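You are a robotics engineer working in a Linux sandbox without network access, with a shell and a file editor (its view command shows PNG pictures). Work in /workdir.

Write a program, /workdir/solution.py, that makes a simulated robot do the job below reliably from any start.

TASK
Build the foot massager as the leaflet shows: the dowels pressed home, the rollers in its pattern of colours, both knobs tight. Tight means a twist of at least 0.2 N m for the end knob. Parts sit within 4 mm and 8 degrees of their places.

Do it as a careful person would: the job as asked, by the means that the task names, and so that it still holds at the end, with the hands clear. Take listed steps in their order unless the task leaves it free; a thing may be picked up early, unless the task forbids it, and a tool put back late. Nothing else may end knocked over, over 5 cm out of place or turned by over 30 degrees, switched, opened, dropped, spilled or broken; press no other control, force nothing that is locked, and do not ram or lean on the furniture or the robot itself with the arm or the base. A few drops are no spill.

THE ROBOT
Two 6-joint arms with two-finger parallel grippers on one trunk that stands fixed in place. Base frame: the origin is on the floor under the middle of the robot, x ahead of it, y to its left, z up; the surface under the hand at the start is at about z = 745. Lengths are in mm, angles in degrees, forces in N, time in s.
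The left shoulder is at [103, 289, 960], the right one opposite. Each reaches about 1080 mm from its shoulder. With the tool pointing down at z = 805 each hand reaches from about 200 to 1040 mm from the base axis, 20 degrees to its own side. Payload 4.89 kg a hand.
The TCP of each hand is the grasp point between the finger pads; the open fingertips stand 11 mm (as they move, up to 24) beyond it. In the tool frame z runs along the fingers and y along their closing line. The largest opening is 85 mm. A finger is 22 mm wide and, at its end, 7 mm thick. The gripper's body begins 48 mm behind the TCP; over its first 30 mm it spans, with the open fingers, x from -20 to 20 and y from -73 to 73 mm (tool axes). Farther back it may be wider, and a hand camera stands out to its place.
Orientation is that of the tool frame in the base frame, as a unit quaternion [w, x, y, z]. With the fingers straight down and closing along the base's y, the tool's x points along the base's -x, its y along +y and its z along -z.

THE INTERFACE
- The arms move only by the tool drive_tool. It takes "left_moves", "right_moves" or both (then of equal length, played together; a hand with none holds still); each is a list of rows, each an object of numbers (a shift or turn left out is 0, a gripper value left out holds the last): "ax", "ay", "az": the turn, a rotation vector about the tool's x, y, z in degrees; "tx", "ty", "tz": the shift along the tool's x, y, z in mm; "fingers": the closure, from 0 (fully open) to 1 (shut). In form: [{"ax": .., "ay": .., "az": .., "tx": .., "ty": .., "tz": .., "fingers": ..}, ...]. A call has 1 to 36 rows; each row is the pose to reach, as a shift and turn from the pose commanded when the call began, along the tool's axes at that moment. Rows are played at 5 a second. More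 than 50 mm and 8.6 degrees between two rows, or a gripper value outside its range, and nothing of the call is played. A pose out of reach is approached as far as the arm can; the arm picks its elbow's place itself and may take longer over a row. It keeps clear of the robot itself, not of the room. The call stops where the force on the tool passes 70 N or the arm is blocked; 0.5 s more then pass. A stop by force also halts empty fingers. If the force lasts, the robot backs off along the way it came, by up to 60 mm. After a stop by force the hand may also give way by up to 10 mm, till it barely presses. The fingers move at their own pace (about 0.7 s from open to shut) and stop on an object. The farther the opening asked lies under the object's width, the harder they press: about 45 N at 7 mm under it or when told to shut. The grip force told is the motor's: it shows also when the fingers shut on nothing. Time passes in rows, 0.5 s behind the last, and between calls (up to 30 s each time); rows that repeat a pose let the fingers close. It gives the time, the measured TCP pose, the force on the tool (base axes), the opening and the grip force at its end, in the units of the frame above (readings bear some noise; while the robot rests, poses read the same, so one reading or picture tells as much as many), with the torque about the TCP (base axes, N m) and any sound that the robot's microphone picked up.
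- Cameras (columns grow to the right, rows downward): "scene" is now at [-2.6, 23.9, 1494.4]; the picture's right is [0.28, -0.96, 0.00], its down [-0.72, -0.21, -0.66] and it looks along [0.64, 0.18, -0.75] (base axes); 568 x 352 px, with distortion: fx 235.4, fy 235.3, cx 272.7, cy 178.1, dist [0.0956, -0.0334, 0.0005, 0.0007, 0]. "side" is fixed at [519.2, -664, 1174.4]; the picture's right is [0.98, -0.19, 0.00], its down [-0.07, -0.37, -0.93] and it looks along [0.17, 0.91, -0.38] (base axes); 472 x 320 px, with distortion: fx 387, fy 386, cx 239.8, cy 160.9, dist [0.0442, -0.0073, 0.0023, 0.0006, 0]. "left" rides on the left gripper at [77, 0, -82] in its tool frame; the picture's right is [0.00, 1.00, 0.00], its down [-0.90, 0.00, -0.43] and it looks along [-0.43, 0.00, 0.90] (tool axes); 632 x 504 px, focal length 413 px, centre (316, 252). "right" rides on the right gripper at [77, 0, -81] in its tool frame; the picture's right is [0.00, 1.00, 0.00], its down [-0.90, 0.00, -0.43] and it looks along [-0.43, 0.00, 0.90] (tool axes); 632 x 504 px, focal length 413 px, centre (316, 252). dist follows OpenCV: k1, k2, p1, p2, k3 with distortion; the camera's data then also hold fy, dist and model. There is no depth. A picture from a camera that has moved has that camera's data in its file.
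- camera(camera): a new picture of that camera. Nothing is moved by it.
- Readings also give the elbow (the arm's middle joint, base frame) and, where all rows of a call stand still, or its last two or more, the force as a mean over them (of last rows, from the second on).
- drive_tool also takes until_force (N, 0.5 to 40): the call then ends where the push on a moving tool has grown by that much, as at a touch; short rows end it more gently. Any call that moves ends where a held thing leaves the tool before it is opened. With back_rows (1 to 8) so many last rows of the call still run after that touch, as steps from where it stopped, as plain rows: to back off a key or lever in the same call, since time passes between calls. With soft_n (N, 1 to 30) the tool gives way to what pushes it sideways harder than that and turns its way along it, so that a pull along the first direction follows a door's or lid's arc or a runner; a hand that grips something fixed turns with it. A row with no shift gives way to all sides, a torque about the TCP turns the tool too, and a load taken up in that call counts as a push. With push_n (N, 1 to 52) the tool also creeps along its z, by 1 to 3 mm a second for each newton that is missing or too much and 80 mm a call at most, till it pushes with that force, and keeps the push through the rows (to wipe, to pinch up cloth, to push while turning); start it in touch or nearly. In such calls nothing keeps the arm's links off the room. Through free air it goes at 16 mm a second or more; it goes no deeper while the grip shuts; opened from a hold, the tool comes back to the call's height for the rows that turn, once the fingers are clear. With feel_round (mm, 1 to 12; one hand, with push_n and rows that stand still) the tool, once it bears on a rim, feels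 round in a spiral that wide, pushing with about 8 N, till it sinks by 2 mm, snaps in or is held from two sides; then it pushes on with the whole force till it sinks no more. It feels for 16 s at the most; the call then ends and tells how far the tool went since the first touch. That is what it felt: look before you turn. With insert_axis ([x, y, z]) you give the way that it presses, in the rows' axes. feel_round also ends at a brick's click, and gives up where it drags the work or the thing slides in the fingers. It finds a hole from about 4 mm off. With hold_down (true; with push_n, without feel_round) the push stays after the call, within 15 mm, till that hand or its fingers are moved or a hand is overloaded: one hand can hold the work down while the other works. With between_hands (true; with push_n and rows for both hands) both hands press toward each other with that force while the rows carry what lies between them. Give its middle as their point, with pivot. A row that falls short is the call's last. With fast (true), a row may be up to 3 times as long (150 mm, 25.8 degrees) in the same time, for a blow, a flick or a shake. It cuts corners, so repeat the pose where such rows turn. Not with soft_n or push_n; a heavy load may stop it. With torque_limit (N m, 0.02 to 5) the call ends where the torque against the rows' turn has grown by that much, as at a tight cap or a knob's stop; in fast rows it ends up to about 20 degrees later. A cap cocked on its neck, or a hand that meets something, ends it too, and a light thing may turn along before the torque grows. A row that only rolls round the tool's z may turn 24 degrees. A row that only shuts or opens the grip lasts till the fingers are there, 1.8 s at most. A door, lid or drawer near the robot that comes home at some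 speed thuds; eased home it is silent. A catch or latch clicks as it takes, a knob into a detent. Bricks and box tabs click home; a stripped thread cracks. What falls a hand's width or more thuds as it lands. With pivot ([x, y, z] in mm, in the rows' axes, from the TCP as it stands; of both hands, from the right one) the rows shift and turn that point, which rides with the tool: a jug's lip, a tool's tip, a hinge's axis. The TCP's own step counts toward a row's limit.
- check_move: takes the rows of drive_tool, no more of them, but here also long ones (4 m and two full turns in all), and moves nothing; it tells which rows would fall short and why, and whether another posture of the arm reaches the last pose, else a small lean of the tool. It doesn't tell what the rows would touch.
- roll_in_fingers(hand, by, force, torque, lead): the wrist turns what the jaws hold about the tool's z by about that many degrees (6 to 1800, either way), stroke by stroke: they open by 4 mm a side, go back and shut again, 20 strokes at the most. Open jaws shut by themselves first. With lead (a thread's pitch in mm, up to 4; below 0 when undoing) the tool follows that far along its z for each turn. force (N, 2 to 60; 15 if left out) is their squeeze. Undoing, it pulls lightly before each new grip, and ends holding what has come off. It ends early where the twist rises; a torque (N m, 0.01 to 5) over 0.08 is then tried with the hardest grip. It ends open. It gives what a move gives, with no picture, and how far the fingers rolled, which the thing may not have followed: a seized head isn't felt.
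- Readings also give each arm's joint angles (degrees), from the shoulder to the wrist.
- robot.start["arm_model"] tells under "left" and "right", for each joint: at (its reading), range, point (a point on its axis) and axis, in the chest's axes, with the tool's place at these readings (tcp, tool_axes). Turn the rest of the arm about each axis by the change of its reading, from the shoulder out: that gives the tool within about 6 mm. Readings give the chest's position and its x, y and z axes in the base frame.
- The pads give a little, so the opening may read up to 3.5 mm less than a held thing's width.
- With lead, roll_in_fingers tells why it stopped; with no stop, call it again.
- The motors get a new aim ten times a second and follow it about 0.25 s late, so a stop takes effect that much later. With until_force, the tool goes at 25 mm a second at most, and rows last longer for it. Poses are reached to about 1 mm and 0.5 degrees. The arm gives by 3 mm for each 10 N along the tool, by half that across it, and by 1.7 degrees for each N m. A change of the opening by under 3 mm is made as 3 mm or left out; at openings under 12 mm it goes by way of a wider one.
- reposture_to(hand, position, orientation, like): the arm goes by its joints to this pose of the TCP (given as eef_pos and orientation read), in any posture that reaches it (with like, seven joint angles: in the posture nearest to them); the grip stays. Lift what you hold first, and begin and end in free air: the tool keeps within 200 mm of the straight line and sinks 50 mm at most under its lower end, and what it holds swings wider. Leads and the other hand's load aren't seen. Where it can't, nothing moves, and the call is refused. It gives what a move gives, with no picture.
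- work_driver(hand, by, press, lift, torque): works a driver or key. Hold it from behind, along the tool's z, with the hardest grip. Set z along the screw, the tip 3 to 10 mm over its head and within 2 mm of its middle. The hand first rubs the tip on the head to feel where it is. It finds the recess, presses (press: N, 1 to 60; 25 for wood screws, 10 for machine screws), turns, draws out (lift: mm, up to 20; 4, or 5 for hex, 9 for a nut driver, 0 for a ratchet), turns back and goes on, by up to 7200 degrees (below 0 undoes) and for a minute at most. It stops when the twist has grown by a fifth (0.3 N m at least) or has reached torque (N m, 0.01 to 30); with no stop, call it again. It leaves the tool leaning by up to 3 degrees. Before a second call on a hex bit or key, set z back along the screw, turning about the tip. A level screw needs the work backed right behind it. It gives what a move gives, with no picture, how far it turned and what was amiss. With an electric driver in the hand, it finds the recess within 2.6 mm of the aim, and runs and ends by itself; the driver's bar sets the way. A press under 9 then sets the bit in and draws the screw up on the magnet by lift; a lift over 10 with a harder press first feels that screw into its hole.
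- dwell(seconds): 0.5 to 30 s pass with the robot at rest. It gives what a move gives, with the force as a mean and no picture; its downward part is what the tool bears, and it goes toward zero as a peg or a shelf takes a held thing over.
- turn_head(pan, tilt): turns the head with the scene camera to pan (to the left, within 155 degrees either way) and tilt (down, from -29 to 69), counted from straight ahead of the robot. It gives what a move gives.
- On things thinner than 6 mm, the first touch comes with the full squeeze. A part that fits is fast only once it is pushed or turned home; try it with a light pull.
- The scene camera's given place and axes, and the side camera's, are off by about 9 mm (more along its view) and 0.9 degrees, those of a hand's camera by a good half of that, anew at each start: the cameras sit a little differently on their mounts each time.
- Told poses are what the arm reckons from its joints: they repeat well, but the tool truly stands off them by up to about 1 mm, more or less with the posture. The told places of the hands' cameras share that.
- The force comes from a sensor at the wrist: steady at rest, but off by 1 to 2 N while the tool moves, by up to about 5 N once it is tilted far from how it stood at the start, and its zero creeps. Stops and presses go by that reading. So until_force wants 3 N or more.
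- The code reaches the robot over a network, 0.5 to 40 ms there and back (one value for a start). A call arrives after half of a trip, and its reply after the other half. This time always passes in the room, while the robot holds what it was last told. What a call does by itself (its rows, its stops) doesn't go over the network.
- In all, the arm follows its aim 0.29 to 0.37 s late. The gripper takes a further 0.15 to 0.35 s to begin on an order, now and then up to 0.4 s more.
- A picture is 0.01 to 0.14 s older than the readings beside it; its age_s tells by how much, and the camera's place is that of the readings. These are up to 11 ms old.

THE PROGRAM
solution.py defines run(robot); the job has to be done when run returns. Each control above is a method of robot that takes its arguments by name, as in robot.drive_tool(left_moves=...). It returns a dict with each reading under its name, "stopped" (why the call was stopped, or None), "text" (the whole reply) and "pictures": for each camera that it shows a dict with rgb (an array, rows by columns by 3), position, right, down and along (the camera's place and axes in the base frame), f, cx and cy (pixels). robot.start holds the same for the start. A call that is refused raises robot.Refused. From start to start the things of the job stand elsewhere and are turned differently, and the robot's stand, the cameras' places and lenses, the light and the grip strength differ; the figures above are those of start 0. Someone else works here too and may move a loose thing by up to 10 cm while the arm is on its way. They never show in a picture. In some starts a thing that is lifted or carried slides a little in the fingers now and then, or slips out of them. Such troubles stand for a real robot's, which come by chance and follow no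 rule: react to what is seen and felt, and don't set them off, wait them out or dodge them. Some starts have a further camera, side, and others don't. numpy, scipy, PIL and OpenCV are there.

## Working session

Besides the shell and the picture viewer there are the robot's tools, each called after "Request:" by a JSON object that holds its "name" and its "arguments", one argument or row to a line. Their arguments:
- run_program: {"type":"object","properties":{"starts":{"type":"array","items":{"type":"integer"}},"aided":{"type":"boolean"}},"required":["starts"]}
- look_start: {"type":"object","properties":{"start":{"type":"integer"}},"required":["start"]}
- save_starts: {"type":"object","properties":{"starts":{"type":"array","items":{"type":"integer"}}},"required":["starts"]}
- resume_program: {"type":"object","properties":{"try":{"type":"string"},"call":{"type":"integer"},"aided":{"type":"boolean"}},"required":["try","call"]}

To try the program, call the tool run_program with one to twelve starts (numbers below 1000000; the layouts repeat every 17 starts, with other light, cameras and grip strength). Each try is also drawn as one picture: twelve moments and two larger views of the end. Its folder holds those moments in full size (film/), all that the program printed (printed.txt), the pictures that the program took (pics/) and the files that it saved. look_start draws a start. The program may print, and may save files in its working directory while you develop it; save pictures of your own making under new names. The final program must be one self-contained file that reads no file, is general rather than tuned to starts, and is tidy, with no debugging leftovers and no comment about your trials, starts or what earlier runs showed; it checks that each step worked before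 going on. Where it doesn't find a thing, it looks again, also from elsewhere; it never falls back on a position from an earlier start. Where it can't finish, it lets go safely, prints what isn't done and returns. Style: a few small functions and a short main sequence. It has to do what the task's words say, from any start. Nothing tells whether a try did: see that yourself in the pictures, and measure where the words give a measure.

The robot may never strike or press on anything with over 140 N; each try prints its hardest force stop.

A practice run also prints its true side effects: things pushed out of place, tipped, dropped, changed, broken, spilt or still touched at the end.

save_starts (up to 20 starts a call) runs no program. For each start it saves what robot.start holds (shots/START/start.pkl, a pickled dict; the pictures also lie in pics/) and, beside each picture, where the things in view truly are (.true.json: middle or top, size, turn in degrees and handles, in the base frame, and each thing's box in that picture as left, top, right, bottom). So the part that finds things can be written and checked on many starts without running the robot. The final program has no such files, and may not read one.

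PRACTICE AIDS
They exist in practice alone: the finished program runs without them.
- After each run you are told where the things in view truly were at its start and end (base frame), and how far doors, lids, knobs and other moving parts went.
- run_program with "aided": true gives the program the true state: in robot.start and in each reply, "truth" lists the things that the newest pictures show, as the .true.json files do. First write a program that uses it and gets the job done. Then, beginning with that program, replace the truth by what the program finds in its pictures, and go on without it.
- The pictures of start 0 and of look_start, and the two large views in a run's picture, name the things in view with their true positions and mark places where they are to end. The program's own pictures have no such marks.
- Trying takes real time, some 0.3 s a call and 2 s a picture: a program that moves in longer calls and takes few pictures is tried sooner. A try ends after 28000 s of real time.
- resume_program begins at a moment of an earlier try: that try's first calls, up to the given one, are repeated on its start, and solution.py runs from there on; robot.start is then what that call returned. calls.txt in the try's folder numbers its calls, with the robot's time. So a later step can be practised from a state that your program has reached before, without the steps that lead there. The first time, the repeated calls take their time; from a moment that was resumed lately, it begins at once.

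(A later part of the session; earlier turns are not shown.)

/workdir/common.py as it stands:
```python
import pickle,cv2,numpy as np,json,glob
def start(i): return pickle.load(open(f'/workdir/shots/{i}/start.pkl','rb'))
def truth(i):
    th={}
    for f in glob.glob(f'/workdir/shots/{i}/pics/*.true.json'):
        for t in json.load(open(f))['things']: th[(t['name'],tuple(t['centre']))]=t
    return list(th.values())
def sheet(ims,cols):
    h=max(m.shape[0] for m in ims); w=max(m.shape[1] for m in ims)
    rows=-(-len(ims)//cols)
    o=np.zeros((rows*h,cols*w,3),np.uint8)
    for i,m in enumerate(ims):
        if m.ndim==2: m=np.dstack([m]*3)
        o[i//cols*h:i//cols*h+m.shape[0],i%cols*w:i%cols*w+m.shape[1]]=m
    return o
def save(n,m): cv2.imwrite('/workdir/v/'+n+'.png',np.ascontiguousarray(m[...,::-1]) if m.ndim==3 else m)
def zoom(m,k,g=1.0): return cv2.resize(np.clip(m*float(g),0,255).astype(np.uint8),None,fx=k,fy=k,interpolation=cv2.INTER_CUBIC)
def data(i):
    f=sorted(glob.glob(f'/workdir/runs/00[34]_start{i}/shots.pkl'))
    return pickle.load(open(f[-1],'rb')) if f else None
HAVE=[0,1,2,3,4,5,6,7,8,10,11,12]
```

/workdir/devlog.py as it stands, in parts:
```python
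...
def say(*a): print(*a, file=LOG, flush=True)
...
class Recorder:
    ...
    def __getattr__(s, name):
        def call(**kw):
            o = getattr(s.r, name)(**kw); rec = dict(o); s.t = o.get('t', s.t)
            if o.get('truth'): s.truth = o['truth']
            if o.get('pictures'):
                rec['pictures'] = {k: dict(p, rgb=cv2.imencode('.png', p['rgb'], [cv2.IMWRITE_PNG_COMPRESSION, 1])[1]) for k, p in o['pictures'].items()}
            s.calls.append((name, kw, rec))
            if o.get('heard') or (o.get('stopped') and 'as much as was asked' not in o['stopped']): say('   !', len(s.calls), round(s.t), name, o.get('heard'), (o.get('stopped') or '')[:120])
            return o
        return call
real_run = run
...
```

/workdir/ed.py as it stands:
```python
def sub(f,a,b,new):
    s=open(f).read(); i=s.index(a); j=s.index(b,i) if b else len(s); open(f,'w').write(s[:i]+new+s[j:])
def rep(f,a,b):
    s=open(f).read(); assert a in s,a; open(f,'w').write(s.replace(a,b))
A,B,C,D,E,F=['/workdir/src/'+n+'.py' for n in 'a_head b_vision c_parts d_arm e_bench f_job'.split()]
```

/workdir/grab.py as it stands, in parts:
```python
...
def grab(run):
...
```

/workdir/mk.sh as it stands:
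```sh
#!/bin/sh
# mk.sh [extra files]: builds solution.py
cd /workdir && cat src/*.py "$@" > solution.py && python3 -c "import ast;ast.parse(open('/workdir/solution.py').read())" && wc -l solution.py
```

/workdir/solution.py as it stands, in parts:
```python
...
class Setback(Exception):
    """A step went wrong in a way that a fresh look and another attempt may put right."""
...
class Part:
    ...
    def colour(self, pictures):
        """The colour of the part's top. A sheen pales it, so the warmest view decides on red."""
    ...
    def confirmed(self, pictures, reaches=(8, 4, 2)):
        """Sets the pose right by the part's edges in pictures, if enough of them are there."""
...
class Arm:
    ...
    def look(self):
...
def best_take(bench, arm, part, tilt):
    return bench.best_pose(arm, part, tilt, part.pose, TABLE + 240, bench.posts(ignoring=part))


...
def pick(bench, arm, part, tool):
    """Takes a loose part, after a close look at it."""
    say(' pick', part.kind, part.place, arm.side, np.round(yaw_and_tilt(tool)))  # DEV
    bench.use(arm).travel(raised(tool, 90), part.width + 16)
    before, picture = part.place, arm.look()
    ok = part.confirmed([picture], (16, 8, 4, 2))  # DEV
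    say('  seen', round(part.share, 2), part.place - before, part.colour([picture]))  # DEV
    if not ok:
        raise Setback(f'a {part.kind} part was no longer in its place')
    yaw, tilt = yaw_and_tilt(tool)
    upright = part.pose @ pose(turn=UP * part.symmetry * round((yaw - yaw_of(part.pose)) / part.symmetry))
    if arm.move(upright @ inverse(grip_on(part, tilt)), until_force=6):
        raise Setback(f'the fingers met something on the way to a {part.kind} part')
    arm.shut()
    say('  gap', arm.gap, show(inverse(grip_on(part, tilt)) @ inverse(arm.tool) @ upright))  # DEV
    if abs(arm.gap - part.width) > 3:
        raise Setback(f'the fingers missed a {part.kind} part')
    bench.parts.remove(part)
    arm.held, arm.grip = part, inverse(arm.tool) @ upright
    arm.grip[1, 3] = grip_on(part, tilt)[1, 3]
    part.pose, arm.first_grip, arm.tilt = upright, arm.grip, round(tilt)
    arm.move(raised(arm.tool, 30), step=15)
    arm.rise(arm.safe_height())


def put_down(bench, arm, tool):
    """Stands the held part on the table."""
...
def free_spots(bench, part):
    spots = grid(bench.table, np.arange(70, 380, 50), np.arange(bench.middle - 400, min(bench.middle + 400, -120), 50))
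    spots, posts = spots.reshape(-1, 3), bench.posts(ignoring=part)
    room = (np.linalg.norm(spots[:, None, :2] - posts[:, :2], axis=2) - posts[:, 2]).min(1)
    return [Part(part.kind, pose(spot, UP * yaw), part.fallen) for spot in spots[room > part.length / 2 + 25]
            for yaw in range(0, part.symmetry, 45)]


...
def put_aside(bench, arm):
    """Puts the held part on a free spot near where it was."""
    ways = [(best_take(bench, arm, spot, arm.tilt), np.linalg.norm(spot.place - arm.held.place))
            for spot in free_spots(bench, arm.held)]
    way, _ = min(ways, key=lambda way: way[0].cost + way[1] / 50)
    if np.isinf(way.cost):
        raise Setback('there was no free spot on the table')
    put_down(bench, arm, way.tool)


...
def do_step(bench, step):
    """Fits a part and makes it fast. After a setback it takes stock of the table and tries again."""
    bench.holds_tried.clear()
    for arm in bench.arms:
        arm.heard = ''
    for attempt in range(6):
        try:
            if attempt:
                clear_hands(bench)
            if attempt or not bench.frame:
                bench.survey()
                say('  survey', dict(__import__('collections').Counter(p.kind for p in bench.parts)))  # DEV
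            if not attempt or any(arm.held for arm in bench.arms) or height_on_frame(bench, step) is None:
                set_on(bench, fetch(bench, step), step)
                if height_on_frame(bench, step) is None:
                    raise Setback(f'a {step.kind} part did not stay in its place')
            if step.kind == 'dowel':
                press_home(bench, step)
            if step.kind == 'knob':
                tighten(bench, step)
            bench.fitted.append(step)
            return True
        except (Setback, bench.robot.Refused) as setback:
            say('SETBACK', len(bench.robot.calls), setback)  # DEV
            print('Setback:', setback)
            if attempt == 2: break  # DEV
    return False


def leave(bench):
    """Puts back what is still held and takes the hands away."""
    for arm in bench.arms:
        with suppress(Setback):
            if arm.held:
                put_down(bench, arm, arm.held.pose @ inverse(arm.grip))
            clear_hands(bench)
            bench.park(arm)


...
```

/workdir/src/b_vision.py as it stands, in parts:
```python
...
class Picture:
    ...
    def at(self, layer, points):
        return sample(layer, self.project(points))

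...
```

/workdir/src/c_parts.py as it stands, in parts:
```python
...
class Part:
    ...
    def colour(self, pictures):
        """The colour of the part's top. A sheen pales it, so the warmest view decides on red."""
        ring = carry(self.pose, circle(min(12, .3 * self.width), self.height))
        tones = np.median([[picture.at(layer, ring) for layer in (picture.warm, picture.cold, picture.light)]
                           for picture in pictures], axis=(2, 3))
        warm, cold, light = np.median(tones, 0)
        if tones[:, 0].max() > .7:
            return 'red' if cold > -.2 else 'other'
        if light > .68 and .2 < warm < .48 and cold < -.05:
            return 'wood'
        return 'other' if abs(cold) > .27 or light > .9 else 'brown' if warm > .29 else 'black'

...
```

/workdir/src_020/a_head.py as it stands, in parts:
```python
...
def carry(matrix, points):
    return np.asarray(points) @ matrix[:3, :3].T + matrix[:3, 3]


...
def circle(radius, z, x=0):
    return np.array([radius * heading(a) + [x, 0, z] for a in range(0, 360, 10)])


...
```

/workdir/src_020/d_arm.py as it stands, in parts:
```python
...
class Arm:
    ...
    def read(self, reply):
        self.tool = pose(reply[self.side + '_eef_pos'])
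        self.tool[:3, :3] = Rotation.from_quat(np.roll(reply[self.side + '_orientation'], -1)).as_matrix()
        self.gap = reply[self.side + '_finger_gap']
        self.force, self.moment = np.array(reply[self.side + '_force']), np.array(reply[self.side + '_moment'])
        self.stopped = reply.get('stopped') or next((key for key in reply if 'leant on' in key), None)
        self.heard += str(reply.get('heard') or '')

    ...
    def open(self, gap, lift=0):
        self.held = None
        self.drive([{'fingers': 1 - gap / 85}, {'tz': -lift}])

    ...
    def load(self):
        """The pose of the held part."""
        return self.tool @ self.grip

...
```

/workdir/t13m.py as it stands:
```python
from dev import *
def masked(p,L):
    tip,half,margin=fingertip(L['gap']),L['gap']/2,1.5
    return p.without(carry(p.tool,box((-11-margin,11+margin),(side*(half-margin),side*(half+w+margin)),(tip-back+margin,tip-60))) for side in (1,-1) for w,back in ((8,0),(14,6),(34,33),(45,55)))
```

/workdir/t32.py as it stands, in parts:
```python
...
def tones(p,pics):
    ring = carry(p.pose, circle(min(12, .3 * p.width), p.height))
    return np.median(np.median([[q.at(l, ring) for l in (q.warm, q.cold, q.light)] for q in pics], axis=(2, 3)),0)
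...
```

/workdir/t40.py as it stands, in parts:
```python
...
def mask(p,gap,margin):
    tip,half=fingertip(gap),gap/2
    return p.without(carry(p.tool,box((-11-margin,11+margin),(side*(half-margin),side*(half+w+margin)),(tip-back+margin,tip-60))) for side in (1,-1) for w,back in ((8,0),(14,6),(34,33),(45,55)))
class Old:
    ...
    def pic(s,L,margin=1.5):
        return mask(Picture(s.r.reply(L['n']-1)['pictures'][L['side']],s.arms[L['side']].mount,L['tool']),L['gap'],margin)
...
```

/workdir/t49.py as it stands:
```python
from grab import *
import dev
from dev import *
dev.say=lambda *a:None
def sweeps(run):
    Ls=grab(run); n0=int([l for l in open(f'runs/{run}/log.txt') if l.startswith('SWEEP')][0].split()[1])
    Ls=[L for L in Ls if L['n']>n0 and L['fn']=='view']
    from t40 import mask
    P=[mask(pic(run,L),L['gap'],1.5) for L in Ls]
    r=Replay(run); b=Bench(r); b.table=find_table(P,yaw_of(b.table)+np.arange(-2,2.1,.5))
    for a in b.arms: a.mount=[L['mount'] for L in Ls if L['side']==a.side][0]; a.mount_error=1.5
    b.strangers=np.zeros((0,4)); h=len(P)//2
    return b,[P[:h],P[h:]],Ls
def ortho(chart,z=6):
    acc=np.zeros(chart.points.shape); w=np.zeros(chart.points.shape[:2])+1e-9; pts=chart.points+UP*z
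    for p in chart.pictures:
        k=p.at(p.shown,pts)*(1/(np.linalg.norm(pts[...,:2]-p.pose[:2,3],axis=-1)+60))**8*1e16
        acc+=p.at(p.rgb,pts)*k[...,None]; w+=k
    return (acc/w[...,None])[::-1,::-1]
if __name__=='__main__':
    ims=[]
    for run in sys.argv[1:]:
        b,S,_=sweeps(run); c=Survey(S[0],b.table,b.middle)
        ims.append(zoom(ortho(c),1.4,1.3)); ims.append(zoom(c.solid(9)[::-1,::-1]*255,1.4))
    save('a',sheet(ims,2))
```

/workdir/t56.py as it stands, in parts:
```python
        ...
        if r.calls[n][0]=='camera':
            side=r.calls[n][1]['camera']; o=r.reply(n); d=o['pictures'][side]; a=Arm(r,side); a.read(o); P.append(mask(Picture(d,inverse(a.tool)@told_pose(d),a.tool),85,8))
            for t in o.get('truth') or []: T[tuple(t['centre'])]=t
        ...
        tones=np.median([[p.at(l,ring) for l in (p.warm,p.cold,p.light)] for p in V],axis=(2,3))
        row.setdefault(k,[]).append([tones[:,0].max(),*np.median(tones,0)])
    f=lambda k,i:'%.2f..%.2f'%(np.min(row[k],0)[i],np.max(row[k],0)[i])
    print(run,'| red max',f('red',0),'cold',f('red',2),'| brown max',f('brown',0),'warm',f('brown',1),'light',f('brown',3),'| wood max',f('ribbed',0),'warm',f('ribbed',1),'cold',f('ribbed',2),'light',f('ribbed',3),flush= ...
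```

```bash
cd /workdir && sed -i "s/a.read(o); P.append(mask(Picture(d,inverse(a.tool)@told_pose(d),a.tool),85,8))/a.read(r.calls[n-1][2]); P.append(mask(Picture(d,inverse(a.tool)@told_pose(d),a.tool),85,8))/" t56.py; timeout 570 python3 t56.py 2>&1 | grep -v Setback
```

```text
018_start19 | red max 1.09..1.35 cold 0.03..0.09 | brown max 0.39..0.50 warm 0.39..0.48 light 0.46..0.55 | wood max 0.33..0.39 warm 0.32..0.38 cold -0.26..-0.17 light 0.90..1.24
018_start20 | red max 0.96..1.27 cold 0.03..0.09 | brown max 0.44..0.49 warm 0.40..0.49 light 0.29..0.56 | wood max 0.34..0.38 warm 0.33..0.35 cold -0.22..-0.17 light 1.11..1.37
018_start21 | red max 1.05..1.28 cold 0.00..0.04 | brown max 0.43..0.55 warm 0.33..0.49 light 0.35..0.56 | wood max 0.35..0.38 warm 0.33..0.37 cold -0.26..-0.19 light 0.81..1.08
018_start26 | red max 0.98..1.38 cold 0.01..0.10 | brown max 0.45..0.48 warm 0.37..0.44 light 0.41..0.62 | wood max 0.33..0.37 warm 0.31..0.36 cold -0.23..-0.15 light 0.68..1.31
018_start29 | red max 1.11..1.33 cold 0.01..0.07 | brown max 0.44..0.52 warm 0.35..0.51 light 0.35..0.54 | wood max 0.33..0.37 warm 0.32..0.37 cold -0.25..-0.16 light 0.72..1.32
018_start33 | red max 1.17..1.27 cold 0.00..0.05 | brown max 0.42..0.46 warm 0.34..0.43 light 0.28..0.45 | wood max 0.35..0.38 warm 0.34..0.36 cold -0.25..-0.19 light 0.67..1.07
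019_start10 | red max 1.25..1.28 cold 0.03..0.04 | brown max 0.40..0.51 warm 0.36..0.48 light 0.48..0.54 | wood max 0.33..0.36 warm 0.32..0.36 cold -0.21..-0.19 light 0.84..1.43
019_start11 | red max 1.23..1.42 cold 0.01..0.08 | brown max 0.38..0.55 warm 0.35..0.49 light 0.40..0.60 | wood max 0.35..0.38 warm 0.32..0.35 cold -0.23..-0.17 light 1.10..1.31
019_start5 | red max 1.05..1.31 cold 0.02..0.09 | brown max 0.39..0.48 warm 0.33..0.47 light 0.44..0.56 | wood max 0.33..0.37 warm 0.32..0.36 cold -0.24..-0.15 light 1.00..1.19
019_start6 | red max 1.15..1.28 cold 0.04..0.07 | brown max 0.40..0.49 warm 0.36..0.46 light 0.42..0.56 | wood max 0.35..0.38 warm 0.33..0.37 cold -0.24..-0.17 light 0.66..1.33
019_start7 | red max 1.04..1.35 cold 0.02..0.09 | brown max 0.38..0.47 warm 0.36..0.45 light 0.53..0.58 | wood max 0.34..0.38 warm 0.33..0.37 cold -0.24..-0.16 light 1.01..1.30
019_start8 | red max 1.07..1.32 cold 0.04..0.08 | brown max 0.40..0.47 warm 0.37..0.45 light 0.41..0.57 | wood max 0.37..0.38 warm 0.35..0.36 cold -0.21..-0.19 light 0.95..1.21
020_start13 | red max 1.10..1.30 cold 0.02..0.12 | brown max 0.40..0.50 warm 0.36..0.46 light 0.43..0.60 | wood max 0.33..0.39 warm 0.32..0.38 cold -0.27..-0.13 light 0.91..1.37
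020_start14 | red max 1.15..1.38 cold 0.03..0.07 | brown max 0.35..0.50 warm 0.34..0.47 light 0.42..0.62 | wood max 0.34..0.39 warm 0.33..0.37 cold -0.25..-0.13 light 1.10..1.32
020_start15 | red max 0.79..1.31 cold 0.02..0.12 | brown max 0.42..0.51 warm 0.40..0.48 light 0.47..0.59 | wood max 0.32..0.38 warm 0.31..0.37 cold -0.24..-0.12 light 0.95..1.17
020_start6 | red max 1.14..1.27 cold 0.04..0.07 | brown max 0.40..0.48 warm 0.36..0.46 light 0.42..0.58 | wood max 0.35..0.39 warm 0.33..0.36 cold -0.24..-0.18 light 0.64..1.38
020_start8 | red max 1.08..1.31 cold 0.04..0.08 | brown max 0.41..0.47 warm 0.36..0.45 light 0.41..0.58 | wood max 0.35..0.38 warm 0.35..0.36 cold -0.22..-0.19 light 0.96..1.19
022_start0 | red max 0.99..1.55 cold 0.02..0.10 | brown max 0.36..0.52 warm 0.35..0.50 light 0.38..0.56 | wood max 0.34..0.38 warm 0.32..0.36 cold -0.24..-0.15 light 1.11..1.35
022_start2 | red max 1.27..1.46 cold 0.01..0.08 | brown max 0.40..0.53 warm 0.39..0.49 light 0.36..0.52 | wood max 0.34..0.39 warm 0.32..0.38 cold -0.25..-0.17 light 0.80..1.26
022_start3 | red max 0.95..1.32 cold 0.02..0.10 | brown max 0.47..0.50 warm 0.41..0.48 light 0.41..0.55 | wood max 0.32..0.36 warm 0.31..0.35 cold -0.22..-0.15 light 1.13..1.37
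022_start9 | red max 0.97..1.40 cold 0.01..0.11 | brown max 0.44..0.49 warm 0.41..0.46 light 0.48..0.61 | wood max 0.33..0.37 warm 0.31..0.36 cold -0.23..-0.15 light 0.73..1.31
023_start1 | red max 1.13..1.44 cold -0.00..0.08 | brown max 0.36..0.52 warm 0.35..0.50 light 0.43..0.63 | wood max 0.33..0.40 warm 0.32..0.39 cold -0.26..-0.14 light 1.03..1.30
```

```bash
cd /workdir && python3 - <<'E'
s=open('t56.py').read()
i=s.index("    f=lambda k,i")
s=s[:i]+"""    for k in row: R[k]+=row[k]
pickle.dump(dict(R),open('tones.pkl','wb'))
"""
s=s.replace("row.setdefault(k,[]).append([tones[:,0].max(),*np.median(tones,0)])","row.setdefault(k,[]).append([tones[:,0].max(),*np.median(tones,0)]); R['single '+k]+=[[t[0],*t] for t in tones]")
open('t56.py','w').write(s)
E
timeout 570 python3 t56.py 2>&1 | grep -v Setback; python3 - <<'E'
import pickle,numpy as np,cv2
from common import *
R=pickle.load(open('tones.pkl','rb')); ims=[]
for pre in ('','single '):
    im=np.full((500,600,3),255,'u1')
    for k,c in (('brown',(120,60,0)),('ribbed',(0,160,0)),('red',(255,0,0))):
        for m,w,co,l in R[pre+k]: cv2.circle(im,(int(l*380),int(250-co*600)),2,c,-1)
    for l in (.5,1): cv2.line(im,(int(l*380),0),(int(l*380),500),(0,0,0))
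    for co in (-.2,-.1,0,.1): cv2.line(im,(0,int(250-co*600)),(600,int(250-co*600)),(180,180,180))
    ims.append(im)
    for k in ('brown','ribbed'):
        a=np.array(R[pre+k]); v=a[:,3]-3*a[:,2]; print(pre+k,np.percentile(a[:,2],[0,1,99,100]).round(2),np.percentile(v,[0,1,99,100]).round(2))
save('a',sheet(ims,2))
E
```

```text
brown [-0.14 -0.12  0.04  0.05] [0.33 0.33 0.81 0.84]
ribbed [-0.27 -0.26 -0.13 -0.12] [1.3  1.33 2.01 2.03]
single brown [-0.2  -0.15  0.07  0.07] [0.25 0.29 0.88 0.95]
single ribbed [-0.31 -0.28 -0.12 -0.11] [1.15 1.21 2.18 2.27]
```

```bash
cd /workdir && cat > e6.py <<'E'
from ed import *
rep(C,"if light > .68 and .2 < warm < .48 and cold < -.05:","if light - 3 * cold > 1.07 and .2 < warm < .48 and cold < -.05:")
E
python3 e6.py; cat > t57.py <<'E'
from t49 import *
from t40 import mask
for run in [r.split('/')[1] for r in sorted(glob.glob('runs/019*')+glob.glob('runs/020*')+glob.glob('runs/022*')+glob.glob('runs/023_start1'))]:
    Ls=grab(run); P=[mask(pic(run,dict(L,mount=[K['mount'] for K in Ls if K['side']==L['side']][-1])),85,1.5) for L in Ls if L['n']<28]
    out=[]
    for k,T in [L for L in Ls if L['parts']][0]['parts']:
        if k!='knob': continue
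        ring=carry(T,circle(8.4,22)); V=[p for p in P if p.at(p.shown,ring).mean()>.7]
        out.append(np.median(np.median([[p.at(l,ring) for l in (p.warm,p.cold,p.light)] for p in V],axis=(2,3)),0))
    print(run,*out)
E
python3 t57.py 2>&1 | grep -v Setback
```

```text
019_start10 [0.22 0.06 0.32] [0.22 0.06 0.31]
019_start11 [0.21 0.07 0.29] [0.21 0.07 0.33]
019_start5 [0.21 0.09 0.32] [0.21 0.08 0.4 ]
019_start6 [0.2  0.07 0.28] [0.21 0.05 0.33]
019_start7 [0.22 0.07 0.27] [0.23 0.04 0.23]
019_start8 [0.23 0.07 0.29] [0.22 0.08 0.4 ]
020_start13 [0.22 0.07 0.28] [0.2  0.05 0.46]
020_start14 [0.2  0.1  0.38] [0.21 0.08 0.34]
020_start15 [0.22 0.06 0.39] [0.23 0.05 0.35]
020_start6 [0.2  0.07 0.28] [0.21 0.07 0.33]
020_start8 [0.22 0.08 0.32] [0.22 0.08 0.4 ]
022_start0 [0.2  0.08 0.26] [0.21 0.09 0.35]
022_start2 [0.21 0.07 0.4 ] [0.22 0.08 0.37]
022_start3 [0.22 0.08 0.32] [0.22 0.06 0.37]
022_start9 [0.21 0.06 0.39] [0.22 0.07 0.4 ]
023_start1 [0.21 0.08 0.4 ] [0.21 0.02 0.41]
```

```bash
cd /workdir && cat > stats.py <<'E'
import sys,glob,re,collections,numpy as np
R=collections.defaultdict(list)
for pat in sys.argv[1:]:
  for f in sorted(glob.glob(f'runs/{pat}*/log.txt')):
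    step=None
    for l in open(f):
        w=l.split()
        if not w: continue
        if w[0]=='STEP': step=w[1].replace('red','stud').replace('brown','stud'); n=0; R['tries',step].append(0)
        if w[0] in('on','frame','seen'): R[w[0],step].append(float(w[1]))
        if w[0]=='grip': R['grip',step].append(float(w[2]))
        if w[0]=='try': R['tries',step][-1]+=1
        if w[0]=='calib': R['calib',''].append(float(re.search(r'\] ([0-9.]+) \[[ 0-9]*\]$',l.strip()).group(1)))
for k in sorted(R,key=str):
    v=np.sort(R[k])
    print(k,len(v),dict(collections.Counter(v.tolist())) if k[0]=='tries' else ' '.join('%.2f'%x for x in v[:9])+' .. median %.2f'%np.median(v))
E
python3 stats.py 019 020
```

```text
('calib', '') 22 0.93 0.93 0.93 0.94 0.94 0.95 0.95 0.95 0.95 .. median 0.96
('frame', 'dowel') 45 0.68 0.74 0.75 0.76 0.76 0.76 0.76 0.76 0.76 .. median 0.88
('frame', 'knob') 54 0.65 0.72 0.72 0.73 0.73 0.73 0.73 0.74 0.74 .. median 0.82
('frame', 'rail') 28 0.00 0.13 0.22 0.24 0.28 0.54 0.60 0.62 0.64 .. median 0.71
('frame', 'ribbed') 125 0.53 0.55 0.60 0.62 0.64 0.64 0.65 0.65 0.65 .. median 0.76
('frame', 'stud') 162 0.58 0.62 0.63 0.68 0.68 0.68 0.69 0.70 0.71 .. median 0.80
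('grip', 'dowel') 88 0.81 0.87 0.87 0.88 0.89 0.89 0.89 0.90 0.90 .. median 0.96
('grip', 'knob') 18 0.94 1.00 1.00 1.00 1.00 1.00 1.00 1.00 1.00 .. median 1.00
('grip', 'rail') 65 0.70 0.73 0.76 0.77 0.78 0.79 0.81 0.82 0.83 .. median 0.87
('grip', 'ribbed') 60 0.78 0.83 0.83 0.85 0.90 0.93 0.93 0.94 0.95 .. median 0.98
('grip', 'stud') 80 0.57 0.72 0.72 0.72 0.73 0.76 0.77 0.77 0.78 .. median 0.84
('on', 'dowel') 20 0.65 0.74 0.83 0.84 0.90 0.90 0.90 0.91 0.92 .. median 0.92
('on', 'knob') 36 0.79 0.86 0.86 0.87 0.87 0.87 0.88 0.89 0.89 .. median 0.93
('on', 'rail') 13 0.06 0.09 0.09 0.10 0.94 0.97 0.99 0.99 1.00 .. median 0.99
('on', 'ribbed') 65 0.00 0.07 0.10 0.11 0.16 0.62 0.63 0.64 0.64 .. median 0.80
('on', 'stud') 82 0.00 0.14 0.72 0.72 0.79 0.80 0.80 0.81 0.82 .. median 0.89
('seen', 'dowel') 21 0.70 0.83 0.84 0.84 0.85 0.86 0.86 0.86 0.87 .. median 0.88
('seen', 'knob') 24 0.58 0.68 0.77 0.79 0.82 0.84 0.86 0.88 0.89 .. median 0.91
('seen', 'rail') 10 0.90 0.92 0.98 0.98 0.99 0.99 1.00 1.00 1.00 .. median 0.99
('seen', 'ribbed') 64 0.77 0.82 0.90 0.94 0.96 0.96 0.97 0.97 0.97 .. median 0.99
('seen', 'stud') 82 0.65 0.70 0.72 0.72 0.72 0.73 0.74 0.74 0.75 .. median 0.81
('tries', 'dowel') 21 {0: 1, 1: 18, 2: 1, 7: 1}
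('tries', 'knob') 18 {1: 18}
('tries', 'rail') 10 {0: 1, 2: 8, 13: 1}
('tries', 'ribbed') 60 {1: 60}
('tries', 'stud') 80 {1: 80}
```

```bash
cd /workdir && cat > e7.py <<'E'
from ed import *
rep(F,"""    before, picture = part.place, arm.look()
    ok = part.confirmed([picture], (16, 8, 4, 2))  # DEV
    say('  seen', round(part.share, 2), part.place - before, part.colour([picture]))  # DEV
    if not ok:
        raise Setback(f'a {part.kind} part was no longer in its place')
""","""    before = part.place  # DEV
    if not part.confirmed([arm.look()], (16, 8, 4, 2)):
        say('  unseen', round(part.share, 2))  # DEV
        raise Setback(f'a {part.kind} part was no longer in its place')
    say('  seen', round(part.share, 2), part.place - before)  # DEV
""")
rep(F,"            if attempt == 2: break  # DEV\n","")
rep(F,"with suppress(Setback):","with suppress(Setback, bench.robot.Refused):")
rep(F,"""    ways = [(best_take(bench, arm, spot, arm.tilt), np.linalg.norm(spot.place - arm.held.place))
            for spot in free_spots(bench, arm.held)]
    way, _ = min(ways, key=lambda way: way[0].cost + way[1] / 50)
    if np.isinf(way.cost):
        raise Setback('there was no free spot on the table')
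    put_down(bench, arm, way.tool)
""","""    ways = [(best_take(bench, arm, spot, arm.tilt), np.linalg.norm(spot.place - arm.held.place))
            for spot in free_spots(bench, arm.held)]
    cost, tool = min(((way.cost + distance / 50, way.tool) for way, distance in ways), key=cost_of, default=(np.inf, None))
    if np.isinf(cost):
        raise Setback('there was no free spot on the table')
    put_down(bench, arm, tool)
""")
E
python3 e7.py; cat > final.sh <<'E'
#!/bin/sh
cd /workdir && cat src/*.py | grep -v '# DEV$' > solution.py && python3 -c "import ast;ast.parse(open('/workdir/solution.py').read())" && wc -l solution.py
E
chmod +x final.sh; ./final.sh; grep -n "say(" solution.py; cat > chk.sh <<'E'
#!/bin/sh
# chk.sh RUN: troubles in each try of a run
for d in /workdir/runs/$1_*; do echo "== $(basename $d): $(grep -c STEP $d/log.txt) steps"; grep -E "SETBACK|JAMMED|Error|thud|crack|blocked|leant|unseen" $d/log.txt | cut -c1-130; done
E
chmod +x chk.sh; python3 - <<'E'
s=open('/workdir/devlog.py').read()
s=s.replace("            return o\n        return call","            for k in o:\n                if 'leant' in k or 'out of reach' in k: say('   ! leant/reach', len(s.calls), k, str(o[k])[:100])\n            return o\n        return call")
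open('/workdir/devlog.py','w').write(s)
E
./mk.sh devlog.py
```

```text
1149 solution.py
1206 solution.py
```

Request:
{"name": "run_program", "arguments": {
  "starts": [34,35,36,37,38,43,46,50]
}}

```text
start 34: the program ran to its end; ended at 1001 s after 503 calls; force stops 1, the hardest at 70 N; side effects: none; picture: runs/026_start34/film.png
truly, at the start (base frame, mm): massager frame middle [680.0, 165.0, 827.0], turned -90.0 degrees; ribbed roller middle [554.0, 96.0, 765.0], turned -57.0 degrees; ribbed roller middle [883.0, 184.0, 765.0], turned -158.0 degrees; ribbed roller middle [618.0, -5.0, 765.0], turned -3.0 degrees; brown studded roller middle [608.0, 498.0, 760.0], turned -134.0 degrees; red studded roller middle [513.0, 244.0, 760.0], turned 142.0 degrees; brown studded roller middle [592.0, -176.0, 760.0], turned 179.0 degrees; red studded roller middle [895.0, -115.0, 760.0], turned 80.0 degrees; red studded roller middle [588.0, 334.0, 760.0], turned 95.0 degrees; brown studded roller middle [639.0, -114.0, 760.0], turned 4.0 degrees; red studded roller middle [552.0, -93.0, 760.0], turned -72.0 degrees; brown studded roller middle [788.0, 448.0, 760.0], turned -118.0 degrees; ribbed roller middle [675.0, 421.0, 765.0], turned -11.0 degrees; ribbed roller middle [705.0, -34.0, 765.0], turned -117.0 degrees; ribbed roller middle [751.0, 176.0, 765.0], turned -105.0 degrees; side rail middle [815.0, 245.0, 753.0], turned -90.0 degrees
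truly, at the end (base frame, mm): massager frame middle [687.0, 164.0, 827.0], turned -93.0 degrees; ribbed roller middle [692.0, 245.0, 781.0], turned -117.0 degrees; ribbed roller middle [691.0, 245.0, 861.0], turned 134.0 degrees; ribbed roller middle [683.0, 83.0, 781.0], turned -39.0 degrees; brown studded roller middle [687.0, 137.0, 866.0], turned 117.0 degrees; red studded roller middle [686.0, 138.0, 776.0], turned 80.0 degrees; brown studded roller middle [687.0, 137.0, 806.0], turned -176.0 degrees; red studded roller middle [690.0, 191.0, 866.0], turned 106.0 degrees; red studded roller middle [690.0, 191.0, 806.0], turned 51.0 degrees; brown studded roller middle [689.0, 191.0, 776.0], turned -9.0 degrees; red studded roller middle [687.0, 137.0, 836.0], turned -110.0 degrees; brown studded roller middle [690.0, 191.0, 836.0], turned 175.0 degrees; ribbed roller middle [683.0, 83.0, 821.0], turned -84.0 degrees; ribbed roller middle [692.0, 245.0, 821.0], turned -147.0 degrees; ribbed roller middle [683.0, 83.0, 861.0], turned -33.0 degrees; side rail middle [687.0, 164.0, 891.0], turned -93.0 degrees

start 35: the program ran to its end; ended at 1163 s after 678 calls; force stops 0; side effects: none; picture: runs/026_start35/film.png
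truly, at the start (base frame, mm): massager frame middle [673.0, -333.0, 827.0], turned -135.0 degrees; ribbed roller middle [501.0, -399.0, 765.0], turned 156.0 degrees; ribbed roller middle [991.0, -174.0, 765.0], turned -24.0 degrees; ribbed roller middle [748.0, -352.0, 765.0], turned 35.0 degrees; brown studded roller middle [908.0, -102.0, 760.0], turned 21.0 degrees; red studded roller middle [753.0, -174.0, 760.0], turned -93.0 degrees; brown studded roller middle [573.0, -239.0, 760.0], turned -79.0 degrees; red studded roller middle [552.0, -500.0, 760.0], turned 59.0 degrees; red studded roller middle [822.0, -297.0, 760.0], turned -31.0 degrees; brown studded roller middle [382.0, -511.0, 760.0], turned -164.0 degrees; red studded roller middle [351.0, -594.0, 760.0], turned -101.0 degrees; brown studded roller middle [658.0, -224.0, 760.0], turned 32.0 degrees; ribbed roller middle [904.0, -208.0, 765.0], turned 129.0 degrees; ribbed roller middle [395.0, -431.0, 765.0], turned -30.0 degrees; ribbed roller middle [489.0, -617.0, 765.0], turned -35.0 degrees; side rail middle [911.0, -345.0, 753.0], turned -140.0 degrees
truly, at the end (base frame, mm): massager frame middle [676.0, -333.0, 827.0], turned -135.0 degrees; ribbed roller middle [733.0, -275.0, 781.0], turned 175.0 degrees; ribbed roller middle [618.0, -389.0, 861.0], turned -24.0 degrees; ribbed roller middle [618.0, -389.0, 821.0], turned -61.0 degrees; brown studded roller middle [658.0, -352.0, 866.0], turned 19.0 degrees; red studded roller middle [695.0, -313.0, 806.0], turned -104.0 degrees; brown studded roller middle [657.0, -352.0, 806.0], turned -72.0 degrees; red studded roller middle [657.0, -352.0, 836.0], turned 102.0 degrees; red studded roller middle [657.0, -351.0, 776.0],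 turned -41.0 degrees; brown studded roller middle [696.0, -313.0, 836.0], turned -93.0 degrees; red studded roller middle [696.0, -313.0, 866.0], turned -62.0 degrees; brown studded roller middle [695.0, -313.0, 776.0], turned 29.0 degrees; ribbed roller middle [734.0, -275.0, 821.0], turned 124.0 degrees; ribbed roller middle [733.0, -276.0, 861.0], turned 12.0 degrees; ribbed roller middle [619.0, -389.0, 781.0], turned 35.0 degrees; side rail middle [676.0, -333.0, 891.0], turned -135.0 degrees
Setback: a rail part would not go on
Setback: a rail part would not go on

start 36: the program ran to its end; ended at 1038 s after 556 calls; force stops 0; side effects: none; picture: runs/026_start36/film.png
truly, at the start (base frame, mm): massager frame middle [781.0, 204.0, 827.0], turned -89.0 degrees; ribbed roller middle [659.0, 349.0, 765.0], turned 117.0 degrees; ribbed roller middle [715.0, 603.0, 765.0], turned -2.0 degrees; ribbed roller middle [843.0, -49.0, 765.0], turned -134.0 degrees; brown studded roller middle [714.0, 540.0, 760.0], turned 81.0 degrees; red studded roller middle [828.0, 435.0, 760.0], turned 114.0 degrees; brown studded roller middle [928.0, 125.0, 760.0], turned -41.0 degrees; red studded roller middle [709.0, 4.0, 760.0], turned 168.0 degrees; red studded roller middle [755.0, 414.0, 760.0], turned -148.0 degrees; brown studded roller middle [730.0, -142.0, 760.0], turned -152.0 degrees; red studded roller middle [673.0, 200.0, 760.0], turned 44.0 degrees; brown studded roller middle [632.0, 460.0, 760.0], turned -13.0 degrees; ribbed roller middle [829.0, 529.0, 765.0], turned 136.0 degrees; ribbed roller middle [674.0, 136.0, 765.0], turned -178.0 degrees; ribbed roller middle [638.0, 13.0, 765.0], turned 98.0 degrees; side rail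 middle [908.0, 282.0, 753.0], turned 59.0 degrees
truly, at the end (base frame, mm): massager frame middle [785.0, 202.0, 827.0], turned -86.0 degrees; ribbed roller middle [790.0, 121.0, 781.0], turned 52.0 degrees; ribbed roller middle [790.0, 121.0, 861.0], turned -155.0 degrees; ribbed roller middle [780.0, 283.0, 861.0], turned -172.0 degrees; brown studded roller middle [787.0, 175.0, 806.0], turned -29.0 degrees; red studded roller middle [784.0, 229.0, 866.0], turned 58.0 degrees; brown studded roller middle [787.0, 176.0, 866.0], turned -52.0 degrees; red studded roller middle [787.0, 176.0, 836.0], turned 136.0 degrees; red studded roller middle [784.0, 229.0, 806.0], turned 149.0 degrees; brown studded roller middle [784.0, 229.0, 836.0], turned -75.0 degrees; red studded roller middle [787.0, 175.0, 776.0], turned 46.0 degrees; brown studded roller middle [783.0, 229.0, 776.0], turned -68.0 degrees; ribbed roller middle [790.0, 121.0, 821.0], turned 15.0 degrees; ribbed roller middle [779.0, 283.0, 781.0], turned 133.0 degrees; ribbed roller middle [780.0, 283.0, 821.0], turned 79.0 degrees; side rail middle [785.0, 202.0, 891.0], turned -86.0 degrees

start 37: the program ran to its end; ended at 1018 s after 509 calls; force stops 0; side effects: none; picture: runs/026_start37/film.png
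truly, at the start (base frame, mm): massager frame middle [755.0, 146.0, 827.0], turned -93.0 degrees; ribbed roller middle [766.0, 306.0, 765.0], turned -163.0 degrees; ribbed roller middle [846.0, 282.0, 765.0], turned -105.0 degrees; ribbed roller middle [725.0, -32.0, 765.0], turned -123.0 degrees; brown studded roller middle [759.0, 399.0, 760.0], turned 57.0 degrees; red studded roller middle [628.0, -36.0, 760.0], turned 74.0 degrees; brown studded roller middle [938.0, -15.0, 760.0], turned -18.0 degrees; red studded roller middle [645.0, -124.0, 760.0], turned 105.0 degrees; red studded roller middle [985.0, 150.0, 760.0], turned -100.0 degrees; brown studded roller middle [789.0, -155.0, 760.0], turned 162.0 degrees; red studded roller middle [723.0, -129.0, 760.0], turned -152.0 degrees; brown studded roller middle [743.0, 522.0, 760.0], turned -55.0 degrees; ribbed roller middle [687.0, 314.0, 765.0], turned -45.0 degrees; ribbed roller middle [660.0, 242.0, 765.0], turned 114.0 degrees; ribbed roller middle [797.0, -6.0, 765.0], turned -180.0 degrees; side rail middle [915.0, 195.0, 753.0], turned -90.0 degrees
truly, at the end (base frame, mm): massager frame middle [757.0, 144.0, 827.0], turned -93.0 degrees; ribbed roller middle [761.0, 224.0, 861.0], turned 102.0 degrees; ribbed roller middle [752.0, 63.0, 781.0], turned -169.0 degrees; ribbed roller middle [752.0, 62.0, 821.0], turned -157.0 degrees; brown studded roller middle [758.0, 171.0, 776.0], turned 31.0 degrees; red studded roller middle [755.0, 116.0, 776.0], turned 59.0 degrees; brown studded roller middle [759.0, 170.0, 836.0], turned 13.0 degrees; red studded roller middle [758.0, 171.0, 806.0], turned 88.0 degrees; red studded roller middle [759.0, 170.0, 866.0], turned -148.0 degrees;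 brown studded roller middle [755.0, 117.0, 806.0], turned -158.0 degrees; red studded roller middle [755.0, 117.0, 836.0], turned -106.0 degrees; brown studded roller middle [755.0, 116.0, 866.0], turned 92.0 degrees; ribbed roller middle [761.0, 224.0, 821.0], turned -109.0 degrees; ribbed roller middle [761.0, 224.0, 781.0], turned 46.0 degrees; ribbed roller middle [752.0, 63.0, 861.0], turned 133.0 degrees; side rail middle [756.0, 143.0, 891.0], turned -94.0 degrees

start 38: the program ran to its end; ended at 1111 s after 562 calls; force stops 0; side effects: none; picture: runs/026_start38/film.png
truly, at the start (base frame, mm): massager frame middle [780.0, 115.0, 827.0], turned -90.0 degrees; ribbed roller middle [694.0, 307.0, 765.0], turned 61.0 degrees; ribbed roller middle [816.0, 391.0, 765.0], turned -178.0 degrees; ribbed roller middle [875.0, 49.0, 765.0], turned -178.0 degrees; brown studded roller middle [791.0, 472.0, 760.0], turned -125.0 degrees; red studded roller middle [845.0, 110.0, 760.0], turned -98.0 degrees; brown studded roller middle [637.0, -88.0, 760.0], turned -99.0 degrees; red studded roller middle [955.0, -129.0, 760.0], turned -25.0 degrees; red studded roller middle [686.0, 83.0, 760.0], turned -72.0 degrees; brown studded roller middle [887.0, -22.0, 760.0], turned -114.0 degrees; red studded roller middle [633.0, 177.0, 760.0], turned 147.0 degrees; brown studded roller middle [704.0, 175.0, 760.0], turned -96.0 degrees; ribbed roller middle [898.0, 370.0, 765.0], turned 66.0 degrees; ribbed roller middle [725.0, -142.0, 765.0], turned 160.0 degrees; ribbed roller middle [780.0, 277.0, 765.0], turned -72.0 degrees; side rail middle [920.0, 196.0, 753.0], turned -90.0 degrees
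truly, at the end (base frame, mm): massager frame middle [780.0, 116.0, 827.0], turned -90.0 degrees; ribbed roller middle [779.0, 34.0, 781.0], turned -1.0 degrees; ribbed roller middle [780.0, 196.0, 861.0], turned 109.0 degrees; ribbed roller middle [779.0, 35.0, 861.0], turned 121.0 degrees; brown studded roller middle [781.0, 89.0, 866.0], turned 85.0 degrees; red studded roller middle [780.0, 89.0, 836.0], turned 49.0 degrees; brown studded roller middle [780.0, 88.0, 806.0], turned -121.0 degrees; red studded roller middle [780.0, 143.0, 866.0], turned 21.0 degrees; red studded roller middle [780.0, 88.0, 776.0], turned -8.0 degrees; brown studded roller middle [780.0, 142.0, 836.0], turned -80.0 degrees; red studded roller middle [780.0, 143.0, 806.0], turned 126.0 degrees; brown studded roller middle [780.0, 142.0, 776.0], turned -115.0 degrees; ribbed roller middle [780.0, 196.0, 821.0], turned 11.0 degrees; ribbed roller middle [779.0, 34.0, 821.0], turned 136.0 degrees; ribbed roller middle [780.0, 196.0, 781.0], turned -113.0 degrees; side rail middle [780.0, 115.0, 891.0], turned -90.0 degrees
Setback: the fingers missed a red part

start 43: the program ran to its end; ended at 972 s after 501 calls; force stops 0; side effects: none; picture: runs/026_start43/film.png
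truly, at the start (base frame, mm): massager frame middle [619.0, 179.0, 827.0], turned -92.0 degrees; ribbed roller middle [663.0, 476.0, 765.0], turned -124.0 degrees; ribbed roller middle [575.0, 495.0, 765.0], turned 174.0 degrees; ribbed roller middle [621.0, -167.0, 765.0], turned 1.0 degrees; brown studded roller middle [533.0, 387.0, 760.0], turned 101.0 degrees; red studded roller middle [463.0, 182.0, 760.0], turned -150.0 degrees; brown studded roller middle [643.0, -16.0, 760.0], turned -114.0 degrees; red studded roller middle [518.0, -131.0, 760.0], turned 14.0 degrees; red studded roller middle [727.0, 412.0, 760.0], turned -11.0 degrees; brown studded roller middle [670.0, -95.0, 760.0], turned 110.0 degrees; red studded roller middle [493.0, -23.0, 760.0], turned 88.0 degrees; brown studded roller middle [628.0, 355.0, 760.0], turned 32.0 degrees; ribbed roller middle [537.0, 141.0, 765.0], turned 113.0 degrees; ribbed roller middle [730.0, -224.0, 765.0], turned 136.0 degrees; ribbed roller middle [513.0, 55.0, 765.0], turned 57.0 degrees; side rail middle [775.0, 207.0, 753.0], turned 74.0 degrees
truly, at the end (base frame, mm): massager frame middle [623.0, 179.0, 827.0], turned -91.0 degrees; ribbed roller middle [624.0, 260.0, 861.0], turned 100.0 degrees; ribbed roller middle [621.0, 98.0, 861.0], turned 174.0 degrees; ribbed roller middle [624.0, 260.0, 821.0], turned -28.0 degrees; brown studded roller middle [623.0, 152.0, 866.0], turned 26.0 degrees; red studded roller middle [622.0, 152.0, 776.0], turned -152.0 degrees; brown studded roller middle [623.0, 206.0, 776.0], turned -85.0 degrees; red studded roller middle [623.0, 152.0, 836.0], turned -19.0 degrees; red studded roller middle [623.0, 206.0, 866.0], turned -118.0 degrees; brown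 studded roller middle [623.0, 152.0, 806.0], turned 139.0 degrees; red studded roller middle [623.0, 206.0, 806.0], turned 89.0 degrees; brown studded roller middle [623.0, 206.0, 836.0], turned -13.0 degrees; ribbed roller middle [622.0, 98.0, 781.0], turned -17.0 degrees; ribbed roller middle [621.0, 98.0, 821.0], turned -167.0 degrees; ribbed roller middle [624.0, 260.0, 781.0], turned 24.0 degrees; side rail middle [623.0, 179.0, 891.0], turned -91.0 degrees

start 46: the program ran to its end; ended at 1115 s after 586 calls; force stops 0; side effects: none; picture: runs/026_start46/film.png
truly, at the start (base frame, mm): massager frame middle [717.0, 131.0, 827.0], turned 100.0 degrees; ribbed roller middle [663.0, 306.0, 765.0], turned -21.0 degrees; ribbed roller middle [617.0, 100.0, 765.0], turned -138.0 degrees; ribbed roller middle [982.0, 84.0, 765.0], turned -82.0 degrees; brown studded roller middle [845.0, 252.0, 760.0], turned -94.0 degrees; red studded roller middle [655.0, 486.0, 760.0], turned 140.0 degrees; brown studded roller middle [887.0, -93.0, 760.0], turned -141.0 degrees; red studded roller middle [839.0, -27.0, 760.0], turned -86.0 degrees; red studded roller middle [789.0, 358.0, 760.0], turned -13.0 degrees; brown studded roller middle [805.0, -260.0, 760.0], turned -97.0 degrees; red studded roller middle [718.0, -220.0, 760.0], turned -5.0 degrees; brown studded roller middle [786.0, 466.0, 760.0], turned -8.0 degrees; ribbed roller middle [895.0, 468.0, 765.0], turned 42.0 degrees; ribbed roller middle [707.0, -92.0, 765.0], turned -33.0 degrees; ribbed roller middle [1021.0, -178.0, 765.0], turned 38.0 degrees; side rail middle [915.0, 195.0, 753.0], turned -90.0 degrees
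truly, at the end (base frame, mm): massager frame middle [721.0, 126.0, 827.0], turned 101.0 degrees; ribbed roller middle [737.0, 46.0, 781.0], turned -53.0 degrees; ribbed roller middle [705.0, 206.0, 781.0], turned -177.0 degrees; ribbed roller middle [736.0, 47.0, 821.0], turned -8.0 degrees; brown studded roller middle [716.0, 152.0, 776.0], turned -135.0 degrees; red studded roller middle [717.0, 152.0, 866.0], turned 29.0 degrees; brown studded roller middle [716.0, 153.0, 836.0], turned -104.0 degrees; red studded roller middle [716.0, 152.0, 806.0], turned -60.0 degrees; red studded roller middle [727.0, 99.0, 776.0], turned -58.0 degrees; brown studded roller middle [727.0, 99.0, 806.0], turned -47.0 degrees; red studded roller middle [727.0, 99.0, 836.0], turned 65.0 degrees; brown studded roller middle [727.0, 99.0, 866.0], turned 19.0 degrees; ribbed roller middle [705.0, 206.0, 861.0], turned -96.0 degrees; ribbed roller middle [705.0, 206.0, 821.0], turned -71.0 degrees; ribbed roller middle [737.0, 47.0, 861.0], turned 93.0 degrees; side rail middle [722.0, 126.0, 891.0], turned -79.0 degrees
Setback: a knob part slipped out of the fingers

start 50: the program ran to its end; ended at 953 s after 520 calls; force stops 0; side effects: none; picture: runs/026_start50/film.png
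truly, at the start (base frame, mm): massager frame middle [510.0, 108.0, 827.0], turned -94.0 degrees; ribbed roller middle [498.0, 345.0, 765.0], turned -91.0 degrees; ribbed roller middle [682.0, 397.0, 765.0], turned 122.0 degrees; ribbed roller middle [388.0, -80.0, 765.0], turned -173.0 degrees; brown studded roller middle [407.0, 36.0, 760.0], turned -35.0 degrees; red studded roller middle [576.0, 316.0, 760.0], turned 154.0 degrees; brown studded roller middle [402.0, -179.0, 760.0], turned 179.0 degrees; red studded roller middle [687.0, -192.0, 760.0], turned 9.0 degrees; red studded roller middle [728.0, 216.0, 760.0], turned 92.0 degrees; brown studded roller middle [476.0, -143.0, 760.0], turned -178.0 degrees; red studded roller middle [393.0, 221.0, 760.0], turned -110.0 degrees; brown studded roller middle [404.0, 309.0, 760.0], turned -135.0 degrees; ribbed roller middle [594.0, 209.0, 765.0], turned -137.0 degrees; ribbed roller middle [489.0, -52.0, 765.0], turned 8.0 degrees; ribbed roller middle [548.0, -158.0, 765.0], turned -48.0 degrees; side rail middle [665.0, 195.0, 753.0], turned -90.0 degrees
truly, at the end (base frame, mm): massager frame middle [519.0, 112.0, 827.0], turned -99.0 degrees; ribbed roller middle [508.0, 31.0, 821.0], turned -171.0 degrees; ribbed roller middle [507.0, 32.0, 861.0], turned 38.0 degrees; ribbed roller middle [531.0, 192.0, 821.0], turned 157.0 degrees; brown studded roller middle [523.0, 138.0, 776.0], turned -31.0 degrees; red studded roller middle [515.0, 85.0, 836.0], turned 88.0 degrees; brown studded roller middle [523.0, 138.0, 836.0], turned -159.0 degrees; red studded roller middle [523.0, 138.0, 806.0], turned 23.0 degrees; red studded roller middle [524.0, 138.0, 866.0], turned 38.0 degrees; brown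 studded roller middle [516.0, 85.0, 806.0], turned -170.0 degrees; red studded roller middle [515.0, 85.0, 776.0], turned -126.0 degrees; brown studded roller middle [516.0, 85.0, 866.0], turned 156.0 degrees; ribbed roller middle [532.0, 192.0, 781.0], turned -167.0 degrees; ribbed roller middle [507.0, 32.0, 781.0], turned -25.0 degrees; ribbed roller middle [532.0, 192.0, 861.0], turned -72.0 degrees; side rail middle [519.0, 112.0, 891.0], turned -99.0 degrees
```

```bash
cd /workdir && ./chk.sh 026 && python3 stats.py 026 && grep -n "   !" runs/026_start34/log.txt | cut -c1-200
```

```text
== 026_start34: 19 steps
== 026_start35: 19 steps
SETBACK 405 a rail part would not go on
SETBACK 494 a rail part would not go on
== 026_start36: 19 steps
== 026_start37: 19 steps
== 026_start38: 19 steps
SETBACK 116 the fingers missed a red part
== 026_start43: 19 steps
== 026_start46: 19 steps
   ! 487 895 drive_tool thud stopped in row 5 (left hand): the held thing left the tool; the commanded pose is now the measured on
SETBACK 487 a knob part slipped out of the fingers
== 026_start50: 19 steps
('calib', '') 16 0.94 0.94 0.94 0.94 0.94 0.95 0.95 0.96 0.96 .. median 0.96
('frame', 'dowel') 32 0.74 0.74 0.74 0.76 0.78 0.80 0.82 0.83 0.83 .. median 0.87
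('frame', 'knob') 49 0.64 0.77 0.77 0.77 0.78 0.78 0.78 0.78 0.79 .. median 0.94
('frame', 'rail') 18 0.57 0.60 0.62 0.65 0.68 0.69 0.69 0.69 0.70 .. median 0.70
('frame', 'ribbed') 96 0.57 0.61 0.62 0.63 0.63 0.64 0.64 0.64 0.64 .. median 0.74
('frame', 'stud') 129 0.61 0.65 0.65 0.67 0.67 0.69 0.69 0.69 0.69 .. median 0.80
('grip', 'dowel') 44 0.29 0.37 0.80 0.80 0.84 0.86 0.86 0.87 0.87 .. median 0.92
('grip', 'knob') 16 0.96 0.96 0.99 0.99 0.99 1.00 1.00 1.00 1.00 .. median 1.00
('grip', 'rail') 69 0.61 0.63 0.68 0.69 0.70 0.74 0.76 0.76 0.76 .. median 0.86
('grip', 'ribbed') 52 0.85 0.85 0.87 0.88 0.90 0.92 0.94 0.94 0.95 .. median 0.99
('grip', 'stud') 65 0.56 0.57 0.63 0.65 0.71 0.71 0.72 0.73 0.74 .. median 0.83
('on', 'dowel') 16 0.76 0.81 0.82 0.83 0.83 0.84 0.86 0.86 0.90 .. median 0.88
('on', 'knob') 33 0.07 0.80 0.84 0.87 0.87 0.87 0.88 0.90 0.90 .. median 0.93
('on', 'rail') 8 0.96 0.99 0.99 0.99 1.00 1.00 1.00 1.00 .. median 0.99
('on', 'ribbed') 48 0.59 0.64 0.65 0.67 0.67 0.68 0.69 0.69 0.70 .. median 0.78
('on', 'stud') 65 0.04 0.64 0.69 0.82 0.83 0.83 0.83 0.84 0.84 .. median 0.89
('seen', 'dowel') 16 0.83 0.84 0.84 0.85 0.85 0.86 0.86 0.87 0.88 .. median 0.88
('seen', 'knob') 18 0.77 0.86 0.87 0.88 0.90 0.96 0.96 0.98 0.99 .. median 0.99
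('seen', 'rail') 8 0.72 0.88 0.91 0.96 0.98 0.99 1.00 1.00 .. median 0.97
('seen', 'ribbed') 48 0.69 0.72 0.79 0.89 0.91 0.95 0.96 0.96 0.96 .. median 0.99
('seen', 'stud') 65 0.58 0.59 0.63 0.65 0.70 0.72 0.72 0.73 0.74 .. median 0.81
('tries', 'dowel') 16 {1: 13, 3: 1, 5: 1, 7: 1}
('tries', 'knob') 16 {1: 16}
('tries', 'rail') 8 {2: 7, 21: 1}
('tries', 'ribbed') 48 {1: 47, 5: 1}
('tries', 'stud') 64 {1: 63, 2: 1}
19:   ! 57 98 drive_tool snap stopped in row 6 (left hand): the force on the tool passed its limit at 70 N (the readings are from after the stop); the
35:   ! 89 154 drive_tool snap 
231:   ! 422 809 drive_tool None stopped in row 11 (left hand): the torque grew by the amount asked; the commanded pose is now the measured one
234:   ! 428 823 drive_tool None stopped in row 16 (left hand): the torque grew by the amount asked; the commanded pose is now the measured one
263:   ! 491 975 drive_tool None stopped in row 11 (left hand): the torque grew by the amount asked; the commanded pose is now the measured one
266:   ! 497 990 drive_tool None stopped in row 22 (left hand): the torque grew by the amount asked; the commanded pose is now the measured one
```

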